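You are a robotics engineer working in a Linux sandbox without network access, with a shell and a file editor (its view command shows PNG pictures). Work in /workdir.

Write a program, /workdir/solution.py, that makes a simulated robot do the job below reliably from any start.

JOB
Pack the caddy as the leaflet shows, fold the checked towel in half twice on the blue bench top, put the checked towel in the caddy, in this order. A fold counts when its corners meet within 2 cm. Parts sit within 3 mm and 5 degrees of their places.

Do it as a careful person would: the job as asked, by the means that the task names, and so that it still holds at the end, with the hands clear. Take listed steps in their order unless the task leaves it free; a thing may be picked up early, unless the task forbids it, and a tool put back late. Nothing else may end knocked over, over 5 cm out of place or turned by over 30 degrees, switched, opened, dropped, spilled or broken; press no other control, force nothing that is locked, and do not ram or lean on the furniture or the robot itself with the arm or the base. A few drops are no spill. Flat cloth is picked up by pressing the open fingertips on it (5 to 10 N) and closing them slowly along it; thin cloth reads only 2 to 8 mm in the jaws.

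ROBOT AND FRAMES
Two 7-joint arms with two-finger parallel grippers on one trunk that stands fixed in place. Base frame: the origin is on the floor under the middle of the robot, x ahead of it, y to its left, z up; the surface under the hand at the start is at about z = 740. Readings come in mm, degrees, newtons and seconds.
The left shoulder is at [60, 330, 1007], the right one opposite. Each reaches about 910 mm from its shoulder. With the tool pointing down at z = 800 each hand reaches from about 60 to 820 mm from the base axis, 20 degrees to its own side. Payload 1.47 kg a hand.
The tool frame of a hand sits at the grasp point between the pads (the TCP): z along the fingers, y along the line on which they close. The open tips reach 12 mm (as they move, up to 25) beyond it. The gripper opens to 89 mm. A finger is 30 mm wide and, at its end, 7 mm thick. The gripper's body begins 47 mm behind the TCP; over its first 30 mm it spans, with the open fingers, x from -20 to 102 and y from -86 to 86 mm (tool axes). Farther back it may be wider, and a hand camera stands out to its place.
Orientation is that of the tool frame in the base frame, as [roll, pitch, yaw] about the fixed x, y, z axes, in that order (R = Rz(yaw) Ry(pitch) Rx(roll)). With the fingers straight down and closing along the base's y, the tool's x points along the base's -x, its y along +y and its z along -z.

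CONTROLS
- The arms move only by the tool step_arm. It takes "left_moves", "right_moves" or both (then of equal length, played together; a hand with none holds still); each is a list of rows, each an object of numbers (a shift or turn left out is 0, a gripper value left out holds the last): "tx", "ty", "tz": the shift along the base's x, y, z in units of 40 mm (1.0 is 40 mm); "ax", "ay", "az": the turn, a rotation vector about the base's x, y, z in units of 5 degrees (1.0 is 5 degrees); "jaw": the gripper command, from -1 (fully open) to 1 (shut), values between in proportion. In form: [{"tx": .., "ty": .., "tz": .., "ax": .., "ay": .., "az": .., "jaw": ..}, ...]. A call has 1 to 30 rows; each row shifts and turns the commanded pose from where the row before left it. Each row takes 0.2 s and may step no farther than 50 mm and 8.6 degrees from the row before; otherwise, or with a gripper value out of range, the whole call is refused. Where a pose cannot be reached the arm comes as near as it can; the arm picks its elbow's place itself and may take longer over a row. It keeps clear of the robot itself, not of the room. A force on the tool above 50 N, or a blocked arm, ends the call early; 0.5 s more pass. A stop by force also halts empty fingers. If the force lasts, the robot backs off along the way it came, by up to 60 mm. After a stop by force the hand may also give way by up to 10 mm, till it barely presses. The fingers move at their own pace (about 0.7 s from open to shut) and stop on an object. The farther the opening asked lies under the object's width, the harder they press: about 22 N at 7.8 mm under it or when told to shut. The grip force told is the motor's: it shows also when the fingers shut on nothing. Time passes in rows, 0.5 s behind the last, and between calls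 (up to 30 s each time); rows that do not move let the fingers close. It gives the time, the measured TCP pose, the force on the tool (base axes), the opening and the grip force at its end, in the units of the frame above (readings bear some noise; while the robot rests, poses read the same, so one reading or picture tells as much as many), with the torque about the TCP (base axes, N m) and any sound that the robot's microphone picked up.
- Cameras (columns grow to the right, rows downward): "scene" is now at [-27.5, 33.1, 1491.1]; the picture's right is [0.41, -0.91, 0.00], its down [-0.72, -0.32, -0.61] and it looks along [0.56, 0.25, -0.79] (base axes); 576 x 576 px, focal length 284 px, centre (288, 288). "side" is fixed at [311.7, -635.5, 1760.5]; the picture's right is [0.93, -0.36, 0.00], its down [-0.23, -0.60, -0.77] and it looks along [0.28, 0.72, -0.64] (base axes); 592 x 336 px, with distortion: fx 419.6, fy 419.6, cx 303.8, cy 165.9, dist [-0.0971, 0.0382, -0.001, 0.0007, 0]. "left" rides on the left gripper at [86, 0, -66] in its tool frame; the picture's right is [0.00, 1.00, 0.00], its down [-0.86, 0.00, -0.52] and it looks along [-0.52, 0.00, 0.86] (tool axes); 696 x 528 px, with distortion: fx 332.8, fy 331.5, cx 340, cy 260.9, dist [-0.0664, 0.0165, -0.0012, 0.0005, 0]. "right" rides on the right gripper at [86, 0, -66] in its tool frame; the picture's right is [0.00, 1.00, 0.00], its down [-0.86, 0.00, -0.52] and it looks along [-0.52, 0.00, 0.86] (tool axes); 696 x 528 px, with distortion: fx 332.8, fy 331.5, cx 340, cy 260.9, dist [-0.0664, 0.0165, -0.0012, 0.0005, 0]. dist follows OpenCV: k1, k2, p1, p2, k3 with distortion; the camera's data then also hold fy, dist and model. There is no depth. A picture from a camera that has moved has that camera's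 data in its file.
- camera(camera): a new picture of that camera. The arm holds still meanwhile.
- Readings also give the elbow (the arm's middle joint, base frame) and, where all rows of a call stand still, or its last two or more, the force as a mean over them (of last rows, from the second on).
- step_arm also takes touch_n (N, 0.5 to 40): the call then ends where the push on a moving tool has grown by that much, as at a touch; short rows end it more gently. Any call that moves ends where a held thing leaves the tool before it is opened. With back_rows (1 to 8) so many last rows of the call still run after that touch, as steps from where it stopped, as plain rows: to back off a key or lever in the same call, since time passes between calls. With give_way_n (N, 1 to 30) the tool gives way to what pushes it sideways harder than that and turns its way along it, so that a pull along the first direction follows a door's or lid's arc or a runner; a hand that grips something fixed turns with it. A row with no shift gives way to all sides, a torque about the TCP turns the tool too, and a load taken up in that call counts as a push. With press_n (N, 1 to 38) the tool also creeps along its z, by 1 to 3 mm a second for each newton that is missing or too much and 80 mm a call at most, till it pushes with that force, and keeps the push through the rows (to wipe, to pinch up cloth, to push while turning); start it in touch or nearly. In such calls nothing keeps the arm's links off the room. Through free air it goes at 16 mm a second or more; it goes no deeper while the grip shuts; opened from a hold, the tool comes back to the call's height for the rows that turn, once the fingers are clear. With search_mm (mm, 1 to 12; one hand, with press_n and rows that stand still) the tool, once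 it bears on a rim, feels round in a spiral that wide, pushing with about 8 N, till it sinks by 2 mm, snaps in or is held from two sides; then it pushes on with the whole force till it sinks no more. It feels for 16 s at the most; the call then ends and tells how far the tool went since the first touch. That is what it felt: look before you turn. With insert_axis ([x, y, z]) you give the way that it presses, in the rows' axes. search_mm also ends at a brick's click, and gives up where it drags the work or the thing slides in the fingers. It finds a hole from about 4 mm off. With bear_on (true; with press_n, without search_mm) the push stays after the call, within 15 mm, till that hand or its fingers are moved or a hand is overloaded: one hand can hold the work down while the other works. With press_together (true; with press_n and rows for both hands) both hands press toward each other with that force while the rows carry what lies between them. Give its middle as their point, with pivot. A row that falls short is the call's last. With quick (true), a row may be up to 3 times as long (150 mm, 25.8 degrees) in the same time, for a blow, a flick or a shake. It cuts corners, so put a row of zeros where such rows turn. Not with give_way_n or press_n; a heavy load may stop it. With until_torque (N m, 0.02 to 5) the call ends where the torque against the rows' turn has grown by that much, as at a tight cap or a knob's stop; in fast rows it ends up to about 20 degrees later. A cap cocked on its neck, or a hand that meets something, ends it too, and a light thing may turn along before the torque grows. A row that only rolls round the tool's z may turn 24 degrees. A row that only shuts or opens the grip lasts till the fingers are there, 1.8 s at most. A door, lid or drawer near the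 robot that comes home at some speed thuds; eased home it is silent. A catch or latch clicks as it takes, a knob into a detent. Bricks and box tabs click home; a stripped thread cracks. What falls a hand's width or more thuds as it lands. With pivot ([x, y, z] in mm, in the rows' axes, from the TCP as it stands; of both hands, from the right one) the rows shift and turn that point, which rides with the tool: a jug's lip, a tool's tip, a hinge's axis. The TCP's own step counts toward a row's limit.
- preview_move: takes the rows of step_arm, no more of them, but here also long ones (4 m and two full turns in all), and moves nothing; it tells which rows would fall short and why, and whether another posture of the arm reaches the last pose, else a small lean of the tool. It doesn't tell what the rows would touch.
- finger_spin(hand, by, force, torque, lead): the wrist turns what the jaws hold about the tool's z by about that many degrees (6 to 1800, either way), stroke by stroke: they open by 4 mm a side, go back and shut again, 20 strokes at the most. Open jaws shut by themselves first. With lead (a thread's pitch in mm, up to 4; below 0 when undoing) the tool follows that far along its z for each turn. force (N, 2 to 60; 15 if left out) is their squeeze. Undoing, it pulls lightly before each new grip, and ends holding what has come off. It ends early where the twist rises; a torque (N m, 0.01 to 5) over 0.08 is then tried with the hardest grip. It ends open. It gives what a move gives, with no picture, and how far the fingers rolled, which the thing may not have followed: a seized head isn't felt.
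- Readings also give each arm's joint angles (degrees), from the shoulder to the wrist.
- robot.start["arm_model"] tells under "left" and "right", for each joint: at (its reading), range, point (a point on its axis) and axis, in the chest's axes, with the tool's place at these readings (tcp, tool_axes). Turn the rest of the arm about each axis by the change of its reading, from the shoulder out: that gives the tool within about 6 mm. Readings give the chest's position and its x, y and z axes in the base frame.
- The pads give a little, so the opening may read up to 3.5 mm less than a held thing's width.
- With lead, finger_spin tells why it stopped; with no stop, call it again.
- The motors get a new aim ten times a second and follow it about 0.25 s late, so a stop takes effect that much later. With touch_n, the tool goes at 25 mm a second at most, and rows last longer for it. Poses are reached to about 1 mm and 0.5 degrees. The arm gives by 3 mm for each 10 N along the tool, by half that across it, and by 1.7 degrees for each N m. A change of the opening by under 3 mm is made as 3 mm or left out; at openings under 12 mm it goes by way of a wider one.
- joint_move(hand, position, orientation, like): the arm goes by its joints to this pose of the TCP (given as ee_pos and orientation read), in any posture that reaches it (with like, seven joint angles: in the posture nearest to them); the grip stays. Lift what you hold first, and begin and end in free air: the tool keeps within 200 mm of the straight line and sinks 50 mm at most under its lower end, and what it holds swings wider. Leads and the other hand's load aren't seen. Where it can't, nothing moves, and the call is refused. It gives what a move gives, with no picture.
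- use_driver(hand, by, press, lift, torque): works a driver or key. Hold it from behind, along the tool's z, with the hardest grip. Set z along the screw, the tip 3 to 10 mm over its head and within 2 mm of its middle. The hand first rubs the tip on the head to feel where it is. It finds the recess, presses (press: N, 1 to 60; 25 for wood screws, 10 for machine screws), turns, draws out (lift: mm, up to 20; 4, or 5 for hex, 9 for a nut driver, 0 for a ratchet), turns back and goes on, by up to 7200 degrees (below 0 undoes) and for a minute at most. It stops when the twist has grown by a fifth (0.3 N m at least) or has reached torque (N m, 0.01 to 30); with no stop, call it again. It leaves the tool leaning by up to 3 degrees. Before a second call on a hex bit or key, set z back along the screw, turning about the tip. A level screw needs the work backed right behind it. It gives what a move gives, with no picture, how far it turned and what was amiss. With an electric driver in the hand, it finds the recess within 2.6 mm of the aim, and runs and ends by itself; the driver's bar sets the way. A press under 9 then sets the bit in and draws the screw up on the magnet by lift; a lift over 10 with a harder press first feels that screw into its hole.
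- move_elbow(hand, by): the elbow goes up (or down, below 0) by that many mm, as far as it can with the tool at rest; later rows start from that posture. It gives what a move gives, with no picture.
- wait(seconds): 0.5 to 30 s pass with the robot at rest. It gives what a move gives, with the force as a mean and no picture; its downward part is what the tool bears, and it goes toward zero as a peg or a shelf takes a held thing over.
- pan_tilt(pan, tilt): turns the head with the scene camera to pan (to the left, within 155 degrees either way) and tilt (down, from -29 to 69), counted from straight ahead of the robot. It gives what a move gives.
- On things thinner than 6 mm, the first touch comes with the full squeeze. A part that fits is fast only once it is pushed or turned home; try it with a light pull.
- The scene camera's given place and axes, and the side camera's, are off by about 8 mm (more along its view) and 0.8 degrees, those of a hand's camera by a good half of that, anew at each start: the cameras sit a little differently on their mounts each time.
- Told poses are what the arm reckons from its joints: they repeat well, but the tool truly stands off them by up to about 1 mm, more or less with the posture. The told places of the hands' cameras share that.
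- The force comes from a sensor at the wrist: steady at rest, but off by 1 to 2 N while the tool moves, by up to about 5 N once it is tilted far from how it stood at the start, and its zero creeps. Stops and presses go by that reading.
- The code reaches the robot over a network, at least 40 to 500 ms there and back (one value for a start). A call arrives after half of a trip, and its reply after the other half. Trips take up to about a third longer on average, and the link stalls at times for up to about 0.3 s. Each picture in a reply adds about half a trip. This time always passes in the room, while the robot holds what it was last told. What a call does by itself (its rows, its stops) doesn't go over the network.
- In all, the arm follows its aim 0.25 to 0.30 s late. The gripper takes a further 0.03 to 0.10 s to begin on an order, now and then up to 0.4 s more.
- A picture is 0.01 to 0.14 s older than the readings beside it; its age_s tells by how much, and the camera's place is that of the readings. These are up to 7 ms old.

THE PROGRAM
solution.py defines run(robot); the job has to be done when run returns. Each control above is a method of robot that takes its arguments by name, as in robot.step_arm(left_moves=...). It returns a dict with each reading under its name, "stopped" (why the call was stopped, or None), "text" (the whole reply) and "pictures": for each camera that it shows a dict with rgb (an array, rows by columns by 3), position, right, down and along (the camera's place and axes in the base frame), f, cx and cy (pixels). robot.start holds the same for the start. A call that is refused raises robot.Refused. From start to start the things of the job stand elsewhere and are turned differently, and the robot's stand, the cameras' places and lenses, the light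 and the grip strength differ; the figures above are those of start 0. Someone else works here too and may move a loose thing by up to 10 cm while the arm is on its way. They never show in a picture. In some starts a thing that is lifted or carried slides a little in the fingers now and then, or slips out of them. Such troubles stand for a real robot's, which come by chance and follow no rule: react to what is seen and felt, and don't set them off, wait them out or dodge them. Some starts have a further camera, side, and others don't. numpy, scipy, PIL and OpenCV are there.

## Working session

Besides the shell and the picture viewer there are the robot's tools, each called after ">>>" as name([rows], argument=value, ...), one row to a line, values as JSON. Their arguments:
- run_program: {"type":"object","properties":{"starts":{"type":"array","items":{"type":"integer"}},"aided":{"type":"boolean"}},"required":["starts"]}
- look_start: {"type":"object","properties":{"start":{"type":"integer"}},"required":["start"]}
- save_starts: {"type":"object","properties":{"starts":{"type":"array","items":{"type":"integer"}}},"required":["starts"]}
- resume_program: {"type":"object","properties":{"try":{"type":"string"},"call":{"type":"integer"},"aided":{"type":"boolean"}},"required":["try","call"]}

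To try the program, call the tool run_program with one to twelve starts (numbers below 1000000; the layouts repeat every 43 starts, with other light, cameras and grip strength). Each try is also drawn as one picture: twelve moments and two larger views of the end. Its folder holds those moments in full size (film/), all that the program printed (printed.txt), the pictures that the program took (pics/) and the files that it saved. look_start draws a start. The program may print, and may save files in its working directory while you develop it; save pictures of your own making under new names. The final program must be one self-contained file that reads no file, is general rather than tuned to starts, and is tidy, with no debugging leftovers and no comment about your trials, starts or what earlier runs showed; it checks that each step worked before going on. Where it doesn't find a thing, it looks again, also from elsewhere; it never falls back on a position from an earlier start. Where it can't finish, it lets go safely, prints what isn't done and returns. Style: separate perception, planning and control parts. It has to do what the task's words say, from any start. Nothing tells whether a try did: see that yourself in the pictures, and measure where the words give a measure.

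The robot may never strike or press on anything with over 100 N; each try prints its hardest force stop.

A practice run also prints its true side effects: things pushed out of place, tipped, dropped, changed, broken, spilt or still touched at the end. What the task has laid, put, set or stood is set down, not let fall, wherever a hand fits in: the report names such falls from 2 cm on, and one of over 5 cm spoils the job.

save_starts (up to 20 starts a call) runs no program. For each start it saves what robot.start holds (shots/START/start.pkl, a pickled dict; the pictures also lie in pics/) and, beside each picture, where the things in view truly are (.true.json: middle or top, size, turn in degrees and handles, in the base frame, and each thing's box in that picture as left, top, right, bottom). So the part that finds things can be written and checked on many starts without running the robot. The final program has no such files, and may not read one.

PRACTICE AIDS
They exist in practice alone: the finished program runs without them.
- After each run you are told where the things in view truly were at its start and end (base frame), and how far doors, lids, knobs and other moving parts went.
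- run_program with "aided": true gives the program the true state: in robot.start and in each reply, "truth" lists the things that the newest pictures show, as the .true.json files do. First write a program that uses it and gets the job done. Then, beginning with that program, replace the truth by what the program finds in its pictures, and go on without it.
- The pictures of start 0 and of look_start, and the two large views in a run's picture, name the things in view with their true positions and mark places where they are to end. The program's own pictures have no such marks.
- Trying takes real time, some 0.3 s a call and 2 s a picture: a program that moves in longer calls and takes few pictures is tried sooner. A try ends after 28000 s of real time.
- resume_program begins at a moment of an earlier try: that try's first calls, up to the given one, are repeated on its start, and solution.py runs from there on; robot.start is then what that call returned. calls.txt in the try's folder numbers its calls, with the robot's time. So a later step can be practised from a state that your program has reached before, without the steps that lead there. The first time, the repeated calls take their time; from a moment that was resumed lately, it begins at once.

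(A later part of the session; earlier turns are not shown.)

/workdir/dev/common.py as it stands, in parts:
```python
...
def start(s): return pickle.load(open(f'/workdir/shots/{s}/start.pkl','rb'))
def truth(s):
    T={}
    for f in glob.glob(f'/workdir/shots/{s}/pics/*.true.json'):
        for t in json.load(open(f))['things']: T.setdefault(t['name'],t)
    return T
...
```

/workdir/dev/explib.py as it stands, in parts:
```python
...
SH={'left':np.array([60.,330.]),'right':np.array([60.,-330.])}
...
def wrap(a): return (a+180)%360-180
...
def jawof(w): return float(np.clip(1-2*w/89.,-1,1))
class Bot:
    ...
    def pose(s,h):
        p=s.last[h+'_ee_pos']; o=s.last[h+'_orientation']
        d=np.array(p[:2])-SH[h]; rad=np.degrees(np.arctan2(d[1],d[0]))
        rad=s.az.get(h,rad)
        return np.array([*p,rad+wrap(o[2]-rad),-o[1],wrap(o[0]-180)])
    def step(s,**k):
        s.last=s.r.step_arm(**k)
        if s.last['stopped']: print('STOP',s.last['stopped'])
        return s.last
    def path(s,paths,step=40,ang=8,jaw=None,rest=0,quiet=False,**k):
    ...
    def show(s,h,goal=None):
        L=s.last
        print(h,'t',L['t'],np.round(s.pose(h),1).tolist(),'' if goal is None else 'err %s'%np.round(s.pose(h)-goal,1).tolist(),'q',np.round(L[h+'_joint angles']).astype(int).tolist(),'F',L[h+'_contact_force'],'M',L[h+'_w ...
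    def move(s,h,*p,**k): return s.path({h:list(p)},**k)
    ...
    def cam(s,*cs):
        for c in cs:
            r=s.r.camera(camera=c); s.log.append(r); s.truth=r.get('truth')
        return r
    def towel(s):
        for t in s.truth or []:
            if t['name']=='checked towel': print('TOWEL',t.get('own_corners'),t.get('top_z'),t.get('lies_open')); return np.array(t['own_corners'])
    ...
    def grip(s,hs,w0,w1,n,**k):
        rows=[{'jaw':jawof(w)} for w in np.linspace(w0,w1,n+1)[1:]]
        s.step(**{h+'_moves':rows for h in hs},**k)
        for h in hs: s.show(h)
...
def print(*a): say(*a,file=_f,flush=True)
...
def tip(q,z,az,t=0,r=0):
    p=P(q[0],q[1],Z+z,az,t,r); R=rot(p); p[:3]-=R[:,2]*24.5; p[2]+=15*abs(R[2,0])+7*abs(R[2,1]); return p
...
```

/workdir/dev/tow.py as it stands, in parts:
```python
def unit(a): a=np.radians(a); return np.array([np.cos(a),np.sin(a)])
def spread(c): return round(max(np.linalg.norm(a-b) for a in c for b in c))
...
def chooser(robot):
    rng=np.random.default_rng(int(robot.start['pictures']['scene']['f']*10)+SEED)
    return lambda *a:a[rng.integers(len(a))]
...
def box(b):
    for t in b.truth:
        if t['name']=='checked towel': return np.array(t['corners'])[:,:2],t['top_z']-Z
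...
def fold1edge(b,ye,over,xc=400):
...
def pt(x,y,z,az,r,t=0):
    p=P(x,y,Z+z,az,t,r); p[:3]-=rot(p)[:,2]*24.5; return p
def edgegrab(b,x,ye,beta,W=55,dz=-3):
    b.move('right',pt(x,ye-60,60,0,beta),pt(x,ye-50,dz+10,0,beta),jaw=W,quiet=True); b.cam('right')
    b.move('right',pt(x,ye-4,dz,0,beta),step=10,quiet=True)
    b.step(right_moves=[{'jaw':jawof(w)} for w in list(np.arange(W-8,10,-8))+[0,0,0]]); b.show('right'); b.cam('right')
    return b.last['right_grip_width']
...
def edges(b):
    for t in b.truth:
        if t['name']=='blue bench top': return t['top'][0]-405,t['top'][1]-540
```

```bash
cd /workdir; cat dev/tow.py; cat dev/exp_t7.py; cat dev/common.py
```

```text
def unit(a): a=np.radians(a); return np.array([np.cos(a),np.sin(a)])
def spread(c): return round(max(np.linalg.norm(a-b) for a in c for b in c))
S={'left':1,'right':-1}
def two(m,a,half,z,T=0,flip=1,r=0): return {h:tip(m+S[h]*half*unit(a+90),z,a-S[h]*90*flip,T,r*S[h]) for h in S}
def go(b,L,**k): return b.path({h:[p[h] for p in L] for h in S},**k)
def chooser(robot):
    rng=np.random.default_rng(int(robot.start['pictures']['scene']['f']*10)+SEED)
    return lambda *a:a[rng.integers(len(a))]
def fold1(b,phi=45,to=(45,-5)):
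    c=b.towel()[:,:2]
    b.home('left',P(400,380,1100,0)); b.home('right',P(350,-30,1100,0))
    u=c[1]-c[0]+c[2]-c[3]; az=np.degrees(np.arctan2(u[1],u[0])); u=unit(az); v=unit(az+90)
    G={'left':(c[3]+c[2])/2-v*25,'right':(c[0]+c[1])/2+v*25}; A={'left':az-90,'right':az+90}
    w=pinch(b,G,A,55,7)
    b.path({h:[tip(G[h],160,A[h])] for h in G},step=15)
    m=(G['left']+G['right'])/2; half=np.linalg.norm(G['left']-G['right'])/2
    m2=m+to; a2=-phi
    m3=m2+unit(a2)*60
    go(b,[two(m+(m3-m)*t,az+(a2-az)*t,half,160) for t in np.linspace(0,1,11)[1:]],step=20,rest=3)
    go(b,[two(m2+unit(a2)*d,a2,half,z) for d,z in [(75,135),(55,105),(-35,20),(-75,8)]],step=15)
    b.grip(G,0,30,2)
    go(b,[two(m2+unit(a2)*d,a2,half,z) for d,z in [(-125,10),(-125,150)]],step=15,quiet=True)
    b.path({'left':[P(*(m2+[-20,100]),Z+220,0,20)],'right':[P(*(m2+[-20,-250]),Z+200,0,0)]},jaw=89,quiet=True)
    b.cam('left'); c=b.towel(); say('w',w,'gaps',c[0]-c[1],c[3]-c[2]); return c[:,:2]
def rel(b,o,a,tag,cam='scene'):
    b.cam(cam); c=b.towel()
    if c is None: say(tag,'unseen'); return
    d=c[:,:2]-o; s=d@unit(a); m=d@unit(a+90)
    say(tag,spread(c),'s',*np.round(s[[1,0,3,2]]).astype(int),'m',*np.round(m[[1,0,3,2]]).astype(int),*(['z',*(c[[1,0,3,2],2]-Z).astype(int)] if c[:,2].max()>Z+6 else []))
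    return c
def box(b):
    for t in b.truth:
        if t['name']=='checked towel': return np.array(t['corners'])[:,:2],t['top_z']-Z
def fold2(b,c,W2,F2,single,off=3,ins=22,T=-8,roll=0):
    v=c[3]+c[2]-c[1]-c[0]; a=np.degrees(np.arctan2(v[1],v[0]))
    m=c.mean(0)+unit(a+90)*68+unit(a)*off; half=68-ins
    if single:
        G={'left':m}; A={'left':a-90}
        w=pinch(b,G,A,W2,F2)
        def tr(L,**k): b.move('left',*[tip(m+unit(a)*d,z,a-90) for d,z in L],**{'step':20,**k})
    else:
        go(b,[two(m,a,half+100,180,T,-1)],quiet=True)
        p=two(m,a,half,0,T,-1); G={h:m+S[h]*half*unit(a+90) for h in S}; A={h:p[h][3] for h in S}
        w=pinch(b,G,A,W2,F2,T={h:T for h in S})
        half+=(np.linalg.norm(b.pose('left')[:2]-b.pose('right')[:2])-np.linalg.norm(p['left'][:2]-p['right'][:2]))/2-.5
        def tr(L,**k): go(b,[two(m+unit(a)*d,a,half,z,T,-1) for d,z in L],**{'step':20,**k})
    say('fold2 single',single,'W,F',W2,F2,'w',w)
    tr([(0,190),(100,190)],rest=3); rel(b,m+unit(a)*100,a,' air')
    tr([(100,165),(60,152),(20,130),(-20,95),(-55,45),(-75,10)]); d=-75
    b.grip(G,0,30,2); tr([(d-40,13),(d-40,150)])
    if not single: go(b,[two(m,a,half+150,200,0,-1)],quiet=True,jaw=89)
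    o=m+unit(a)*d
    b.path({'left':[P(*(m-[20,0]),Z+180,0,20)],'right':[P(300,-350,1100,0,0)]},quiet=True,jaw=89)
    rel(b,o,a,' end','left'); return o,a
def zt(w): return np.sqrt(55**2-(w/2-9)**2)-30.04
def edgepose(q,a,w,r,z=0):
    # inner finger's pad edge at q, height z; fingers lean toward a
    p=P(q[0],q[1],Z+z,a-90,0,r); R=rot(p); p[:3]-=R[:,2]*zt(w)-R[:,1]*w/2; return p
def rowsof(b,h,L):
    cur=L[0][0]; rows=[]
    for p,w in L[1:]:
        v=Rot.from_matrix(rot(p)@rot(cur).T).as_rotvec(degrees=True)
        r=dict(zip(['tx','ty','tz','ax','ay','az'],map(float,np.r_[(p-cur)[:3]/40,v/5]))); r['jaw']=jawof(w); rows.append(r); cur=p
    return rows
def shove(b,q,a,W,t,F=7,rmax=14,step=4):
    rr=lambda w:min(rmax,np.degrees(np.arcsin(t/(w+7))))
    b.move('left',edgepose(q,a,W,rr(W),90),edgepose(q,a,W,rr(W),16),jaw=W,quiet=True)
    b.move('left',edgepose(q,a,W,rr(W),-12),step=2.5,touch_n=3)
    ws=[W]*4+list(np.arange(W-step,11,-step))
    L=[(edgepose(q,a,w,rr(w)),w) for w in ws]+[(edgepose(q,a,7,rr(ws[-1])),0)]*4
    b.step(left_moves=rowsof(b,'left',L),press_n=F); b.show('left')
    return b.last['left_grip_width']

def leave(b):
    b.az={'left':135,'right':-45}; p={h:b.pose(h) for h in S}; u=unit(45)
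    b.path({h:[p[h]+P(*(-u*35),3),p[h]+P(*(-u*35),120),p[h]+P(*(u*60+S[h]*unit(135)*70),170)] for h in S},step=20,quiet=True)
    b.path({'left':[P(330,100,1030,0,20)],'right':[P(300,-350,1100,0,0)]},jaw=89)
def fold1edge(b,ye,over,xc=400):
    c=b.towel()[:,:2]
    b.home('left',P(400,380,1100,0)); b.home('right',P(350,-30,1100,0))
    u=c[1]-c[0]+c[2]-c[3]; az=np.degrees(np.arctan2(u[1],u[0])); u=unit(az); v=unit(az+90)
    G={'left':(c[3]+c[2])/2-v*25,'right':(c[0]+c[1])/2+v*25}; A={'left':az-90,'right':az+90}
    w=pinch(b,G,A,52,7)
    b.path({h:[tip(G[h],160,A[h])] for h in G},step=20)
    m=(G['left']+G['right'])/2; half=np.linalg.norm(G['left']-G['right'])/2
    m2=np.array([xc+5,ye-over+half+25]); a2=0
    m3=m2+unit(a2)*60
    go(b,[two(m+(m3-m)*t,az+(a2-az)*t,half,160) for t in np.linspace(0,1,9)[1:]],step=25,rest=3)
    go(b,[two(m2+unit(a2)*d,a2,half,z) for d,z in [(75,135),(55,105),(-35,20),(-75,8)]],step=15)
    b.grip(G,0,30,2)
    go(b,[two(m2+unit(a2)*d,a2,half,z) for d,z in [(-115,10),(-115,150)]],step=15,quiet=True)
    b.path({'left':[P(xc-30,ye+330,Z+230,-60,0)],'right':[P(xc,ye-70,Z+120,0,0,0)]},jaw=89,quiet=True)
    b.cam('left'); c=b.towel(); say('w',w,'gaps',c[0]-c[1],c[3]-c[2],'c0',c[0]); return c[:,:2]
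def pt(x,y,z,az,r,t=0):
    p=P(x,y,Z+z,az,t,r); p[:3]-=rot(p)[:,2]*24.5; return p
def edgegrab(b,x,ye,beta,W=55,dz=-3):
    b.move('right',pt(x,ye-60,60,0,beta),pt(x,ye-50,dz+10,0,beta),jaw=W,quiet=True); b.cam('right')
    b.move('right',pt(x,ye-4,dz,0,beta),step=10,quiet=True)
    b.step(right_moves=[{'jaw':jawof(w)} for w in list(np.arange(W-8,10,-8))+[0,0,0]]); b.show('right'); b.cam('right')
    return b.last['right_grip_width']
def held(V,off,th,flip=0,back=0,depth=0):
    # V: tips xyz + az,tilt,roll of a virtual gripper; returns TCP pose
    RV=rot(V); R=RV@Rot.from_euler('z',180*flip,degrees=True).as_matrix()
    x=R[:,0].copy(); R=R@Rot.from_euler('y',-th,degrees=True).as_matrix()
    p=V[:3]+x*off+RV[:,2]*(depth-15*np.sin(np.radians(th)))-R[:,2]*(24.5+back)
    e=Rot.from_matrix(R).as_euler('xyz',degrees=True); az=V[3]+180*flip
    return np.array([*p,az+wrap(e[2]-az),-e[1],wrap(e[0]-180)])
def edges(b):
    for t in b.truth:
        if t['name']=='blue bench top': return t['top'][0]-405,t['top'][1]-540
def run(robot):
    b=Bot(robot); ch=chooser(robot); xe,ye=edges(b)
    over=ch(19,23); beta=ch(50,62); end=ch(0,-12); H=ch(70,110); zr=ch(8,18)
    c=fold1edge(b,ye,over,xe+170); over=ye-c[:2,1].mean()
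    x=c[0,0]-69; w=edgegrab(b,x,ye,beta,dz=0); say('over,beta,end,H,zr',over,beta,end,H,zr,'w',w)
    y0=ye-4; y1=c[2:,1].mean()-(over-4)-6; x1=c[2:,0].mean()-69
    o=np.array([x1,c[2:,1].mean()])
    L=[pt(x+(x1-x)*(1-np.cos(t))/2,y0+(y1-y0)*(1-np.cos(t))/2,H*np.sin(t)+zr*t/np.pi,0,beta+(end-beta)*t/np.pi) for t in np.linspace(0,np.pi,25)[1:]]
    b.path({'left':[P(330,ye+520,Z+260,-60,0)]},quiet=True)
    b.move('right',*L,step=25); rel(b,o,90,' held')
    b.grip(['right'],0,30,2)
    b.move('right',pt(x1,y1+35,12,0,end/2),pt(x1,y1+20,100,0,0),step=15,quiet=True)
    b.move('right',P(x1-30,y1-80,Z+160,0,20),jaw=89,quiet=True)
    rel(b,o,90,' end','right')
    over=ch(18,23); beta=ch(45,58); roll=ch(0,-30)
    B,tz=box(b); e=np.sort(B[:,1])[:2].mean(); q=np.array([B[:,0].mean(),e+80])
    b.move('right',tip(q,60,0),tip(q,14,0),jaw=60,quiet=True); b.move('right',tip(q,-12,0),step=2.5,touch_n=2,quiet=True)
    D=ye-over-e; n=int(abs(D)/10)+1
    b.step(right_moves=[{'tx':0.}]*3+[{'ty':D/n/40}]*n+[{'tx':0.}]*2,press_n=5); q[1]+=D
    b.move('right',tip(q,100,0),P(q[0]-30,q[1],Z+160,0,20),quiet=True); b.cam('right')
    B,tz=box(b); x=B[:,0].mean(); over=ye-np.sort(B[:,1])[:2].mean()
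    V=P(x,ye-4,Z+2,0,0,beta); RH=lambda V,**k:held(V,22,30,**k); LH=lambda V,**k:held(V,22,12,1,**k)
    b.move('right',RH(P(x,ye-70,Z+70,0,0,beta)),RH(P(x,ye-50,Z+12,0,0,beta)),jaw=55,quiet=True)
    b.move('right',RH(V),step=10,quiet=True)
    b.step(right_moves=[{'jaw':jawof(w)} for w in list(np.arange(47,10,-8))+[0,0,0]]); b.show('right'); say(' carry over,beta,roll',over,beta,roll,'w',b.last['right_grip_width'])
    V=P(400,30,Z+210,-90)
    b.move('right',RH(P(x,ye+20,Z+90,0,0,beta/2)),RH(P(x,ye+100,Z+200,0)),RH(V),step=20)
    b.move('left',LH(V,back=70)+P(0,120,0),LH(V,back=70)+P(0,15,0),jaw=45)
    b.move('left',LH(V,depth=4),step=12); rel(b,V[:2],0,' air')
    b.step(left_moves=[{'jaw':jawof(w)} for w in list(np.arange(37,10,-8))+[0,0,0]]); b.show('left'); say(' left w',b.last['left_grip_width'])
    b.grip(['right'],0,40,3); b.move('right',RH(V,back=60)+P(0,-15,0),step=15); b.move('right',P(300,-350,1100,0))
    rel(b,V[:2],0,' air')
    x=xe+200; y=ye+170
    def LV(d,z,r=0): return LH(P(x,y+d,Z+z,-180,0,-r))
    b.move('left',LV(0,200),rest=3)
    b.move('left',*[LV(d,z,roll*k) for d,z,k in [(0,165,0),(40,150,.2),(80,128,.4),(120,95,.7),(155,45,1),(175,10,1)]],step=20)
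    b.grip(['left'],0,30,2)
    b.move('left',LV(200,20,roll),LV(200,110,0),P(x-30,y+90,Z+160,0,20),step=20,quiet=True)
    rel(b,np.array([x,y+175]),-90,' end','left')
SEED=2
import pickle, json, glob, numpy as np, cv2
def start(s): return pickle.load(open(f'/workdir/shots/{s}/start.pkl','rb'))
def truth(s):
    T={}
    for f in glob.glob(f'/workdir/shots/{s}/pics/*.true.json'):
        for t in json.load(open(f))['things']: T.setdefault(t['name'],t)
    return T
def save(name,rgb): cv2.imwrite(f'/workdir/view/{name}.png',np.ascontiguousarray(rgb[...,::-1]) if rgb.ndim==3 else rgb)
def grid(ims,n):
    h=max(i.shape[0] for i in ims); w=max(i.shape[1] for i in ims)
    r=(len(ims)+n-1)//n
    o=np.zeros((r*h,n*w,3),np.uint8)
    for k,i in enumerate(ims):
        if i.ndim==2: i=np.dstack([i]*3)
        o[k//n*h:k//n*h+i.shape[0],k%n*w:k%n*w+i.shape[1]]=i
    return o
def project(pic,P):
    P=np.asarray(P,float); d=P-np.asarray(pic['position'])
    z=d@np.asarray(pic['along']); x=d@np.asarray(pic['right'])/z; y=d@np.asarray(pic['down'])/z
    if 'dist' in pic:
        k1,k2,p1,p2,k3=pic['dist']; r=x*x+y*y; g=1+k1*r+k2*r*r+k3*r**3
        x,y=x*g+2*p1*x*y+p2*(r+2*x*x),y*g+p1*(r+2*y*y)+2*p2*x*y
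    u=pic['cx']+pic['f']*x; v=pic['cy']+pic.get('fy',pic['f'])*y
    u=np.where(z>0,u,-1e4)
    return np.stack([u,v],-1)
def rect(pic,c,yaw,z,hw,hh,s=1.0):
    a=np.radians(yaw); ex=np.array([np.cos(a),np.sin(a)]); ey=np.array([-np.sin(a),np.cos(a)])
    X,Y=np.meshgrid(np.arange(-hw*s,hw*s)/s,-np.arange(-hh*s,hh*s)/s)
    P=np.dstack([c[0]+X*ex[0]+Y*ey[0],c[1]+X*ex[1]+Y*ey[1],np.full(X.shape,float(z))])
    uv=project(pic,P).astype(np.float32)
    return cv2.remap(pic['rgb'],uv[...,0],uv[...,1],cv2.INTER_CUBIC)
def loadpic(run,n):
    p=json.load(open(f'/workdir/runs/{run}/pics/{n}.json')); p['rgb']=cv2.imread(f'/workdir/runs/{run}/pics/{n}.png')[...,::-1].copy(); return p
```

View /workdir/start0/pics/000_scene.png

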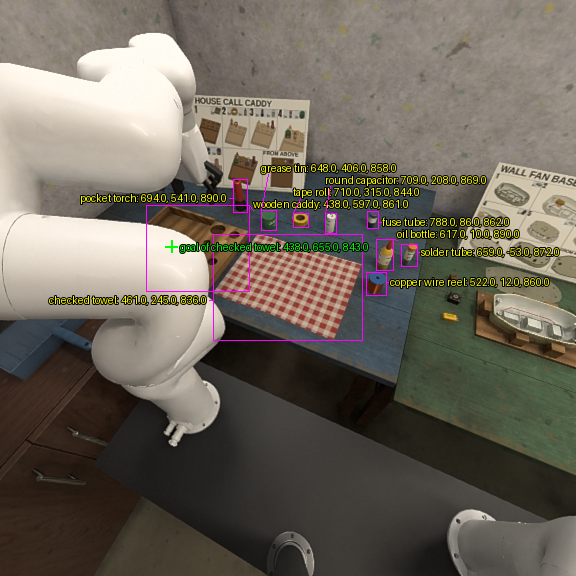

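View /workdir/start0/pics/000_left.png

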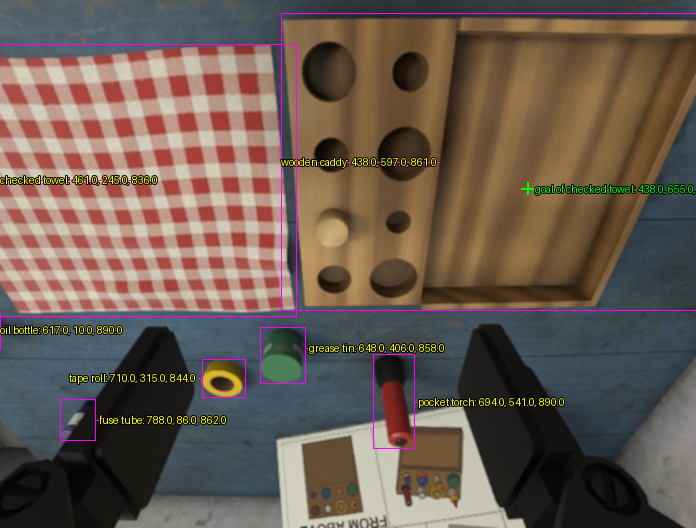

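```bash
cd /workdir; ls runs/017_start32 runs/017_start32/pics runs/017_start32/film; cat runs/017_start32/printed.txt | head -40; cat dev/lastpics.py dev/multi.py dev/ba0.py
```

```text
runs/017_start32:
calls.txt
film
film.png
log.txt
pics
printed.txt
solution.py

runs/017_start32/film:
00_0s.png
01_16s.png
02_36s.png
03_48s.png
04_60s.png
05_66s.png
06_78s.png
07_89s.png
08_101s.png
09_109s.png
10_120s.png
11_136s.png

runs/017_start32/pics:
000_left.json
000_left.png
000_right.json
000_right.png
000_scene.json
000_scene.png
000_side.json
000_side.png
019_left.json
019_left.png
021_right.json
021_right.png
025_right.json
025_right.png
030_scene.json
030_scene.png
035_right.json
035_right.png
042_right.json
042_right.png
053_scene.json
053_scene.png
059_scene.json
059_scene.png
065_left.json
065_left.png
w [2.9, 2.9] gaps [-3. -1. -7.] [ 0. -1. -2.] c0 [ 399. -115.  830.]
over,beta,end,H,zr 19.5 62 -12 70 8 w 2.9
 held 32 s 2 -6 0 0 m -68 -65 -69 -69 z 21 32 1 3
 end 9 s 6 7 0 0 m -71 -69 -69 -69
 carry over,beta,roll 15.5 45 0 w 4.9
 air 30 s -13 -11 -24 -13 m -88 -91 -65 -84 z 51 59 51 52
 left w 4.0
 air 16 s -11 -7 -23 -18 m -43 -45 -42 -45 z 33 39 39 33
 end 43 s 163 164 123 157 m -62 -61 -48 -58
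import sys,glob,os
from common import *
r=sorted(glob.glob('/workdir/runs/*'))[-1] if len(sys.argv)<2 or sys.argv[1]=='-' else glob.glob('/workdir/runs/'+sys.argv[1]+'*')[0]
sc=float(sys.argv[2]) if len(sys.argv)>2 else .6
fs=[f for f in sorted(glob.glob(r+'/pics/*.png')) if not os.path.basename(f).startswith('000')]
if len(sys.argv)>3:
    a=sys.argv[3]
    fs=fs[slice(*[int(k) if k else None for k in a.split(':')])] if ':' in a else [f for f in fs if os.path.basename(f)[:3] in a.split(',')]
ims=[]
for f in fs:
    im=cv2.imread(f)[...,::-1]
    if 'scene' in f: im=cv2.resize(im[120:400,130:460],None,fx=1.88,fy=1.88,interpolation=cv2.INTER_CUBIC)
    im=cv2.resize(im,None,fx=sc,fy=sc,interpolation=cv2.INTER_AREA); cv2.putText(im,os.path.basename(f)[:-4],(3,12),0,.45,(0,255,0)); ims.append(im)
save('a',grid(ims,int(sys.argv[4]) if len(sys.argv)>4 else 4)); print(r,len(fs))
import sys,glob,os
from common import *
n=int(sys.argv[1]); sc=float(sys.argv[2]); sl=slice(*[int(k) if k else None for k in sys.argv[3].split(':')])
ims=[]
for r in sorted(glob.glob('/workdir/runs/*'))[-n:]:
    fs=[f for f in sorted(glob.glob(r+'/pics/*.png')) if not os.path.basename(f).startswith('000')][sl]
    for f in fs:
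        im=cv2.imread(f)[...,::-1]
        if 'scene' in f: im=cv2.resize(im[120:400,130:460],None,fx=1.5,fy=1.5,interpolation=cv2.INTER_CUBIC)
        else: im=im[60:480,100:600]
        im=cv2.resize(im,None,fx=sc,fy=sc,interpolation=cv2.INTER_AREA); cv2.putText(im,r.split('/')[-1]+' '+os.path.basename(f)[:-4],(3,12),0,.4,(0,255,0)); ims.append(im)
save('a',grid(ims,int(sys.argv[4]) if len(sys.argv)>4 else len(fs)))
from common import *
from scipy.spatial.transform import Rotation as Rot
from scipy.optimize import least_squares
from scipy.ndimage import map_coordinates
def corr(p,m):
    R=np.column_stack([p['right'],p['down'],p['along']]); R2=R@Rot.from_rotvec(np.radians(m[3:6])).as_matrix()
    q=dict(p); q['position']=np.array(p['position'])+R@m[:3]; q['right'],q['down'],q['along']=R2.T; return q
if __name__=='__main__':
  pics=[loadpic('004_start0',n+'_left') for n in ['000','015','017','020','003']]+[loadpic('005_start0',n+'_left') for n in ['028','031','034']]
  H=np.array([[-93,127,17.5],[31,127,14.5],[93,127,20.5],[-93,65,24.5],[-31,65,11.7],[31,65,22.5],[93,65,13.5]])
  def world(x,L):
    a=np.radians(x[8]); c,s=np.cos(a),np.sin(a)
    return np.stack([x[6]+c*L[:,0]-s*L[:,1],x[7]+s*L[:,0]+c*L[:,1],x[9]+0*L[:,0]],-1)
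  th=np.arange(40)*2*np.pi/40
  def model(x,dr=0):
    h=x[10:31].reshape(7,3)
    L=np.concatenate([np.stack([a+(r+dr)*np.cos(th),b+(r+dr)*np.sin(th)],-1) for a,b,r in h]); return world(x,L)
  x=np.r_[np.zeros(6),438,597,180,867,H.ravel()]
  obs=[]
  for it,rng in enumerate([14,10,6,3,2,2]):
    obs=[]
    for p in pics:
        q=corr(p,x); uv=project(q,model(x)); n=project(q,model(x,.5))-uv
        t=np.roll(uv.reshape(7,40,2),-1,1)-np.roll(uv.reshape(7,40,2),1,1); t=t.reshape(-1,2); nn=np.stack([t[:,1],-t[:,0]],-1); nn*=np.sign((nn*n).sum(1))[:,None]; n=nn/np.linalg.norm(nn,axis=1)[:,None]
        g=cv2.GaussianBlur(p['rgb'][...,0].astype(np.float32),(0,0),.7)
        s=np.arange(-rng-1,rng+1.01,.25); S=uv[:,None]+s[None,:,None]*n[:,None]
        v=map_coordinates(g,[S[...,1],S[...,0]],order=3,cval=np.nan,prefilter=True) if 0 else cv2.remap(g,S[...,0].astype(np.float32),S[...,1].astype(np.float32),cv2.INTER_CUBIC)
        d=v[:,8:]-v[:,:-8]; k=d.argmax(1); ok=(d.max(1)>12)&(k>0)&(k<d.shape[1]-1)&(uv[:,0]>10)&(uv[:,0]<686)&(uv[:,1]>10)&(uv[:,1]<518)
        obs.append((uv+s[4:-4][k][:,None]*n,n,ok))
    def res(x):
        r=[]
        for p,(o,n,ok) in zip(pics,obs):
            r.append(((project(corr(p,x),model(x))-o)*n).sum(1)[ok])
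        h=x[10:31].reshape(7,3); d=h-H
        r.append(np.r_[100*(d[:,0].mean()),100*(d[:,1].mean()),100*(d[:3,1]*H[:3,0]).sum()/100+100*(d[3:,1]*H[3:,0]).sum()/100, d.ravel()*(3 if it<3 else .001)])
        return np.concatenate(r)
    s=least_squares(res,x,loss='soft_l1',f_scale=.4); x=s.x
    print(np.round(x[:10],2),np.median(abs(s.fun)),[int(o[2].sum()) for o in obs])
  print(np.round(x[10:].reshape(7,3),2))
  for p,(o,n,ok) in zip(pics,obs):
    r=((project(corr(p,x),model(x))-o)*n).sum(1)[ok]; print(np.round(np.linalg.lstsq(n[ok],r,rcond=None)[0],2),r.std().round(2))
  np.save('m0.npy',x)
```

```bash
cd /workdir/dev; python multi.py 6 0.55 -1: 3; cat > lay.py <<'E'
from common import *
for s in range(43):
    T=truth(s); b=T['blue bench top']; xe,ye=b['top'][0]-405,b['top'][1]-540
    c=T['wooden caddy']; t=T['checked towel']
    P=np.array([v['middle'][:2] for k,v in T.items() if any(w in k for w in ['oil b','tape r','capaci','torch','grease','solder','wire reel','fuse t']) and 'goal' not in k and 'middle' in v])
    m=P[(P[:,1]<ye+400)]
    print(s,int(xe),int(ye),'caddy',np.round(c['middle'][:2]).astype(int),c.get('turn',c.get('yaw')),'minx',int(m[:,0].min()-xe) if len(m) else None,end=' | ' if s%2==0 else '\n')
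print(); print(c); print(t)
E
python lay.py
```

```text
Traceback (most recent call last):
  File "/workdir/dev/lay.py", line 6, in <module>
    m=P[(P[:,1]<ye+400)]
         ~^^^^^
IndexError: too many indices for array: array is 1-dimensional, but 2 were indexed
```

View /workdir/view/a.png

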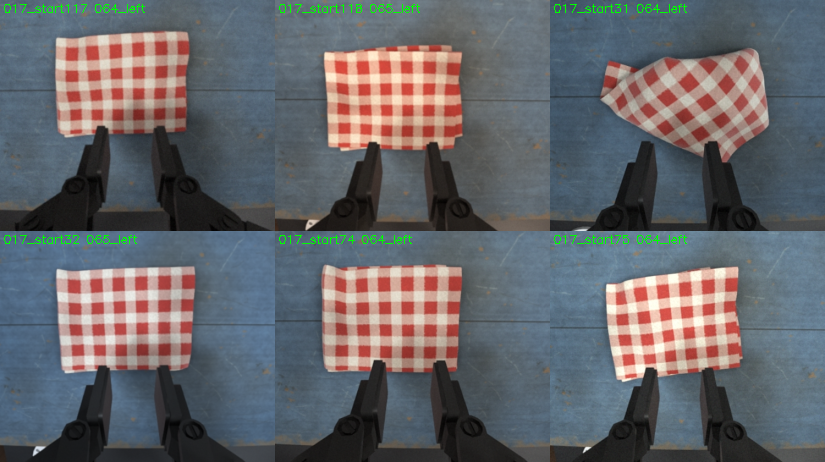

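```bash
cd /workdir/dev; python -c "
from common import *
T=truth(0)
for k in ['wooden caddy','checked towel','oil bottle']: print(T[k])
print(list(T))
s=start(0); print(s['arm_model']['left']); print([k for k in s])
"
```

```text
{'name': 'wooden caddy', 'centre': [438.0, 597.0, 861.0], 'size': [256.0, 316.0, 52.0], 'yaw': -180.0, 'tilt': 0, 'foot_top_z': [835.0, 887.0], 'box': [169, 113, 259, 188]}
{'name': 'checked towel', 'centre': [461.0, 245.0, 836.0], 'corners': [[324.0, 423.0, 836.0], [321.0, 66.0, 836.0], [600.0, 68.0, 836.0], [594.0, 422.0, 836.0]], 'top_z': 846.0, 'own_corners': [[321.0, 66.0, 836.0], [600.0, 68.0, 836.0], [594.0, 422.0, 836.0], [324.0, 423.0, 836.0]], 'lies_open': 0.99, 'box': [188, 170, 309, 262]}
{'name': 'oil bottle', 'centre': [617.0, 10.0, 890.0], 'size': [34.0, 34.0, 110.0], 'yaw': -10.0, 'tilt': 0, 'foot_top_z': [835.0, 945.0], 'box': [317, 233, 330, 265]}
['wooden caddy', 'oil bottle', 'tape roll', 'round capacitor', 'pocket torch', 'grease tin', 'solder tube', 'copper wire reel', 'fuse tube', 'checked towel', 'blue bench top', 'caddy']
{'at': [-73.24, -24.97, 40.84, 114.74, 16.06, 84.87, 143.34], 'range': [[-175.0, 175.0], [-116.0, 118.0], [-175.0, 175.0], [-3.0, 181.0], [-175.0, 175.0], [-95.0, 178.0], [-175.0, 175.0]], 'point': [[60.0, 330.0, 0.0], [60.0, 330.0, 0.0], [24.3, 211.6, 265.6], [67.6, 236.2, 282.4], [359.5, 426.4, 325.9], [359.5, 426.4, 325.9], [420.5, 471.8, 228.9]], 'axis': [[0.0, 0.0, -1.0], [-0.9575, 0.2884, 0.0], [0.1217, 0.4042, -0.9065], [-0.5534, 0.7859, 0.276], [-0.7993, -0.5942, 0.0894], [-0.5966, 0.8025, 0.0005], [0.0003, -0.0004, 1.0]], 'slides': [False, False, False, False, False, False, False], 'tcp': [420.4, 471.9, 79.1], 'tool_axes': [[-1.0, 0.0006, 0.0003], [0.0006, 1.0, 0.0004], [-0.0003, 0.0004, -1.0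]]}
['stopped', 'text', 't', 'left_ee_pos', 'left_orientation', 'left_contact_force', 'left_wrist_torque', 'left_grip_width', 'left_gripper_force', 'left_joint angles', 'left_elbow', 'right_ee_pos', 'right_orientation', 'right_contact_force', 'right_wrist_torque', 'right_grip_width', 'right_gripper_force', 'right_joint angles', 'right_elbow', 'chest position', 'chest axes', 'head pan, tilt', 'pictures', 'arm_model']
```

```bash
cd /workdir/dev; cat > lay.py <<'E'
from common import *
N=['oil bottle','tape roll','round capacitor','pocket torch','grease tin','solder tube','copper wire reel','fuse tube']
for s in range(43):
    T=truth(s); b=T['blue bench top']; xe,ye=b['top'][0]-405,b['top'][1]-540
    c=T['wooden caddy']; t=T['checked towel']
    P=np.array([T[k]['centre'][:2] for k in N if k in T])
    m=P[(P[:,1]<ye+400)]
    print(s,int(xe),int(ye),'cad',*np.round(c['centre'][:2]).astype(int),int(c['yaw']),'minx',int(m[:,0].min()-xe) if len(m) else None,end=' | ' if s%3<2 else '\n')
E
python lay.py
cat > kin.py <<'E'
from common import *
from scipy.spatial.transform import Rotation as Rot
class Arm:
    def __init__(s,start,hand):
        m=start['arm_model'][hand]; o=np.array(start['chest position'])
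        s.at=np.array(m['at']); s.lim=np.array(m['range']); s.pt=np.array(m['point'])+o; s.ax=np.array(m['axis']); s.ax/=np.linalg.norm(s.ax,axis=1)[:,None]
        s.tcp=np.array(m['tcp'])+o; s.R=np.array(m['tool_axes']).T
        s.K=np.array([np.cross(np.eye(3),a) for a in s.ax]); s.K2=s.K@s.K
    def fk(s,q):
        d=np.radians(q-s.at); Rs=np.eye(3)+np.sin(d)[:,None,None]*s.K+(1-np.cos(d))[:,None,None]*s.K2
        R=np.eye(3); t=np.zeros(3); pts=[]; axs=[]
        for i in range(7):
            pts.append(R@s.pt[i]+t); axs.append(R@s.ax[i])
            t=t+R@(s.pt[i]-Rs[i]@s.pt[i]); R=R@Rs[i]
        return R@s.tcp+t,R@s.R,np.array(pts),np.array(axs)
    def ik(s,p,R,q,n=60):
        q=np.array(q,float)
        for i in range(n):
            t,Q,pts,axs=s.fk(q)
            e=np.r_[(p-t)/300,Rot.from_matrix(R@Q.T).as_rotvec()]
            if np.abs(e).max()<2e-3: return q
            J=np.hstack([np.cross(axs,t-pts)/300,axs]).T
            d=J.T@np.linalg.solve(J@J.T+1e-3*np.eye(6),e); d*=min(1,.4/np.abs(d).max())
            q=np.clip(q+np.degrees(d),s.lim[:,0]+3,s.lim[:,1]-3)
if __name__=='__main__':
    def rot(p): return Rot.from_euler('xyz',[180+p[5],-p[4],p[3]],degrees=True).as_matrix()
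    A=Arm(start(0),'left'); rng=np.random.default_rng(0)
    for xe in (180,280):
      for y in (60,130):
        for az,r in ((-90,58),(90,-58)):
            R=rot([0,0,0,az,0,r]); p=np.array([xe-4,y,835])-R[:,2]*24.5
            S=[]
            for k in range(40):
                q=A.ik(p,R,rng.uniform([-150,-60,-90,10,-150,-50,-170],[150,60,90,90,150,150,170]))
                if q is not None:
                    pts=A.fk(q)[2]; S.append((pts[3,2],q,pts))
            S.sort(key=lambda a:-a[0])
            for z,q,pts in S[:2]: print(xe,y,az,len(S),q.round(),pts[3].round(),pts[4].round())
E
python kin.py
```

```text
0 280 -95 cad 438 597 -180 minx 242 | 1 180 -95 cad 390 712 -152 minx 357 | 2 230 -145 cad 444 643 -17 minx 263
3 180 -195 cad 382 620 80 minx 340 | 4 230 -45 cad 476 703 -179 minx 218 | 5 180 -45 cad 405 749 14 minx 255
6 180 -95 cad 363 689 19 minx 319 | 7 180 -95 cad 384 682 72 minx 347 | 8 280 -145 cad 517 629 -90 minx 217
9 180 -195 cad 385 573 -76 minx 201 | 10 230 -145 cad 483 602 179 minx 207 | 11 180 -145 cad 392 657 -154 minx 339
12 180 -145 cad 389 554 81 minx 257 | 13 180 -195 cad 397 570 -17 minx 259 | 14 230 -145 cad 439 640 -108 minx 176
15 180 -195 cad 379 586 -138 minx 243 | 16 180 -95 cad 383 689 -109 minx 326 | 17 180 -195 cad 370 560 16 minx 304
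18 180 -45 cad 343 681 8 minx 309 | 19 280 -145 cad 492 613 -112 minx 236 | 20 230 -145 cad 445 662 101 minx 267
21 230 -145 cad 435 689 -105 minx 157 | 22 230 -145 cad 430 691 -21 minx 363 | 23 180 -95 cad 376 649 -94 minx 229
24 180 -195 cad 387 586 -106 minx 183 | 25 180 -45 cad 339 761 -7 minx 290 | 26 230 -145 cad 456 590 -98 minx 244
27 230 -145 cad 424 685 -11 minx 322 | 28 230 -45 cad 450 768 16 minx 277 | 29 230 -145 cad 432 685 80 minx 270
30 180 -45 cad 424 663 2 minx 349 | 31 230 -145 cad 477 626 -169 minx 399 | 32 180 -95 cad 380 702 -22 minx 435
33 280 -145 cad 496 670 76 minx 373 | 34 180 -145 cad 418 619 -90 minx 324 | 35 180 -95 cad 393 738 98 minx 181
36 180 -145 cad 394 704 -104 minx 294 | 37 180 -145 cad 405 585 -174 minx 306 | 38 180 -95 cad 381 634 -131 minx 238
39 180 -195 cad 355 568 -10 minx 187 | 40 180 -195 cad 416 641 -15 minx 234 | 41 180 -145 cad 336 610 -174 minx 217
42 180 -95 cad 391 688 -82 minx 379 | 180 60 -90 20 [134.  -7. -25. 159. -61.  72.  63.] [  68.  305. 1303.] [ -18.   94. 1036.]
180 60 -90 20 [135.  -7. -26. 159. -61.  72.  63.] [  68.  305. 1303.] [ -18.   94. 1037.]
180 60 90 30 [ 116.   -6.   -8.  159.  -59.   70. -117.] [  58.  309. 1304.] [ -18.   95. 1036.]
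180 60 90 30 [  96.   -6.   12.  159.  -58.   69. -118.] [  47.  313. 1304.] [ -19.   96. 1035.]
180 130 -90 24 [110. -20.   6. 171. -52.  72.  62.] [  72.  378. 1300.] [ -18.  166. 1036.]
180 130 -90 24 [ -72.   20. -172.  171.  -52.   71.   62.] [  68.  380. 1300.] [ -19.  166. 1036.]
180 130 90 25 [  76.  -27.   43.  173.  -40.   61. -128.] [1.000e+00 4.160e+02 1.286e+03] [ -22.  176. 1030.]
180 130 90 25 [ 162.  -28.  -49.  169.  -63.   89. -108.] [ 173.  324. 1282.] [ -16.  153. 1040.]
280 60 -90 12 [139. -15. -53. 162. -83.  70.  60.] [ 121.  327. 1298.] [  81.   98. 1035.]
280 60 -90 12 [ 92.  26.   8. 149. 102. -63. -95.] [  45.  156. 1248.] [  6.  53. 915.]
280 60 90 22 [  95.   -9.  -10.  162.  -79.   61. -121.] [  68.  323. 1304.] [  80.   99. 1034.]
280 60 90 22 [ 159.  -30.  -73.  161.  -90.   87. -119.] [ 204.  330. 1267.] [  81.   97. 1035.]
280 130 -90 15 [ 54. -29.  30. 177. -71.  46.  52.] [ -21.  396. 1285.] [  78.  177. 1030.]
280 130 -90 15 [114. -29. -33. 175. -85.  73.  58.] [ 128.  411. 1285.] [  80.  170. 1033.]
280 130 90 16 [  74.  -25.    9.  176.  -77.   55. -125.] [  31.  401. 1294.] [  79.  173. 1032.]
280 130 90 16 [  52.  -29.   32.  177.  -71.   45. -128.] [ -25.  395. 1284.] [  78.  177. 1030.]
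```

```bash
cd /workdir/dev; cat > tow2.py <<'E'
def fold12(b,xe,ye,xc,over=22,beta=60):
    c=fold1edge(b,ye,over,xc); over=ye-c[:2,1].mean()
    x=c[0,0]-69; w=edgegrab(b,x,ye,beta,dz=0)
    y0=ye-4; y1=c[2:,1].mean()-(over-4)-8; x1=c[2:,0].mean()-69
    o=np.array([x1,c[2:,1].mean()])
    L=[pt(x+(x1-x)*(1-np.cos(t))/2,y0+(y1-y0)*(1-np.cos(t))/2,85*np.sin(t)+12*t/np.pi,0,beta+(-12-beta)*t/np.pi) for t in np.linspace(0,np.pi,25)[1:]]
    b.path({'left':[P(330,ye+520,Z+260,-60,0)]},quiet=True)
    b.move('right',*L,step=25)
    b.grip(['right'],0,30,2)
    b.move('right',pt(x1,y1+35,12,0,-6),pt(x1,y1+20,100,0,0),step=15,quiet=True)
    b.move('right',P(300,-420,1120,0,0),jaw=89,quiet=True)
    look(b,o-[0,90]); return state(b,'fold2')
def look(b,q):
    b.move('left',P(q[0],q[1],Z+200,-60,20)-P(*(unit(-60)*20),0),jaw=89,quiet=True); b.cam('left')
def state(b,tag):
    c=b.towel()[:,:2]; B,tz=box(b); m=B.mean(0)
    e=[B[(i+1)%4]-B[i] for i in range(4)]; l=[np.linalg.norm(v) for v in e]
    i=0 if l[0]+l[2]>l[1]+l[3] else 1
    u=e[i]-e[i+2]; u/=np.linalg.norm(u); u*=np.sign(u@(c.mean(0)-m)); v=np.array([-u[1],u[0]]); v*=np.sign(v@(c.mean(0)-m))
    d=c-m
    say(tag,spread(c),'u',*np.round(d@u)[[1,0,3,2]].astype(int),'v',*np.round(d@v)[[1,0,3,2]].astype(int),'L',int((l[i]+l[i+2])/2),int((l[1-i]+l[3-i])/2),'top',int(tz))
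    return m,u,v,B
def ang(v): return np.degrees(np.arctan2(v[1],v[0]))
def slide(b,m,to,turn,F=5,W=80,n0=None):
    a=-60-turn/2
    if n0 is not None: a=a+(n0-a+90)%180-90
    b.move('left',tip(m,80,a),tip(m,17,a),jaw=W,quiet=True); b.move('left',tip(m,-14,a),step=2.5,touch_n=2,quiet=True)
    D=to-m; n=int(max(np.linalg.norm(D)/12,abs(turn)/5))+1; n=min(n,25)
    b.step(left_moves=[{'tx':0.}]*3+[{'tx':D[0]/n/40,'ty':D[1]/n/40,'az':turn/n/5}]*n+[{'tx':0.}]*2,press_n=F); b.az['left']=a+turn
    b.move('left',tip(to,60,a+turn),quiet=True)
def bring(b,st,edge,xe,y,over,tag):
    for k in range(3):
        m,u,v,B=st; n={'Ls':u,'Cs':-u,'Ll':v,'Cl':-v}[edge]; h=np.sort((B-m)@n)[2:].mean()
        turn=wrap(180-ang(n)); o=xe-(m+n*h)[0]
        if abs(turn)<3 and abs(o-over)<3: break
        to=np.array([xe-over+h,y])
        if abs(turn)>20: to[0]+=60
        slide(b,m,to,np.clip(turn,-110,110),n0=ang(n)); look(b,to+[30,0]); st=state(b,tag+' slid %d'%turn) if abs(turn)>20 else quiet(b)
    m,u,v,B=st; n={'Ls':u,'Cs':-u,'Ll':v,'Cl':-v}[edge]; h=np.sort((B-m)@n)[2:].mean()
    return m,xe-(m+n*h)[0],h*2
def quiet(b):
    global say
    s=say; say=print
    r=state(b,''); say=s; return r
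def neargrab(b,xe,y,beta):
    b.move('left',pt(xe+60,y,150,-90,0),pt(xe-20,y,90,-90,beta*.8),pt(xe-50,y,30,-90,beta),pt(xe-45,y,8,-90,beta),jaw=55)
    b.move('left',pt(xe-4,y,0,-90,beta),step=10); b.cam('left')
    b.step(left_moves=[{'jaw':jawof(w)} for w in list(np.arange(47,10,-8))+[0,0,0]]); b.show('left')
    b.move('left',pt(xe+5,y,40,-90,beta*.8),pt(xe+60,y,130,-90,beta*.4),pt(xe+120,y+20,215,-90,0),step=20)
    return b.last['left_grip_width']
def lay(b,c,da,length,room,r0,r1,z0=0):
    d=unit(da); rad=ang(c-SH['left']); az=rad+wrap(da+90-rad); sg=1
    if abs(az-rad)>90: az=rad+wrap(da-90-rad); sg=-1
    hang=length-18; s0=-room/2+14; s1=min(room/2-42,length/2-5)
    def V(s,z,r): return pt(*(c+d*s),z+z0,az,sg*r)
    s0+=22*np.sin(np.radians(r0))
    cur=b.pose('left'); b.move('left',V(s0,hang+55,0),step=30,quiet=True); b.move('left',V(s0,hang+45,r0),rest=4)
    K=[(0,1.05),(.25,.9),(.5,.7),(.75,.42),(.9,.22),(1,0.)]
    b.move('left',*[V(s0+(s1-s0)*a,11+(hang-11)*z,r1+(r0-r1)*min(1,z*1.5)) for a,z in K],step=18)
    b.grip(['left'],0,30,2)
    b.move('left',V(s1+18,16,r1),V(s1+26,36,r1),V(s1+26,110,0),step=12,quiet=True)
    look(b,c)
E
cat > exp_t8.py <<'E'
def run(robot):
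    b=Bot(robot); ch=chooser(robot); xe,ye=edges(b)
    cad=[t for t in b.truth if t['name']=='wooden caddy'][0]
    st=fold12(b,xe,ye,xe+170)
    edge=ch('Ls','Cs','Ls','Cl'); beta=58
    for k in range(3):
        r0,r1=ch((0,0),(30,30),(60,30))
        m,o,L=bring(b,st,edge,xe,60,21,edge)
        w=neargrab(b,xe,m[1],beta)
        tag='%s over %d w %.1f roll %d,%d'%(edge,o,w,r0,r1)
        if k<2: lay(b,np.array([xe+190,90]),180 if edge=='Cl' else ch(90,-90),L,238 if edge!='Cl' else 182,r0,r1)
        else:
            y=cad['yaw']; c=np.array(cad['centre'][:2])+unit(y-90)*58; da=y+(90 if edge=='Cl' else 0)
            if unit(da)@unit(10)<0: da+=180
            lay(b,c,da,L,238 if edge!='Cl' else 182,min(r0,30),r1,8)
        st=state(b,tag)
        if spread(b.towel()[:,:2])>60: break
SEED=1
E
cat explib.py tow.py tow2.py exp_t8.py > ../solution.py
```

```text
(no output)
```

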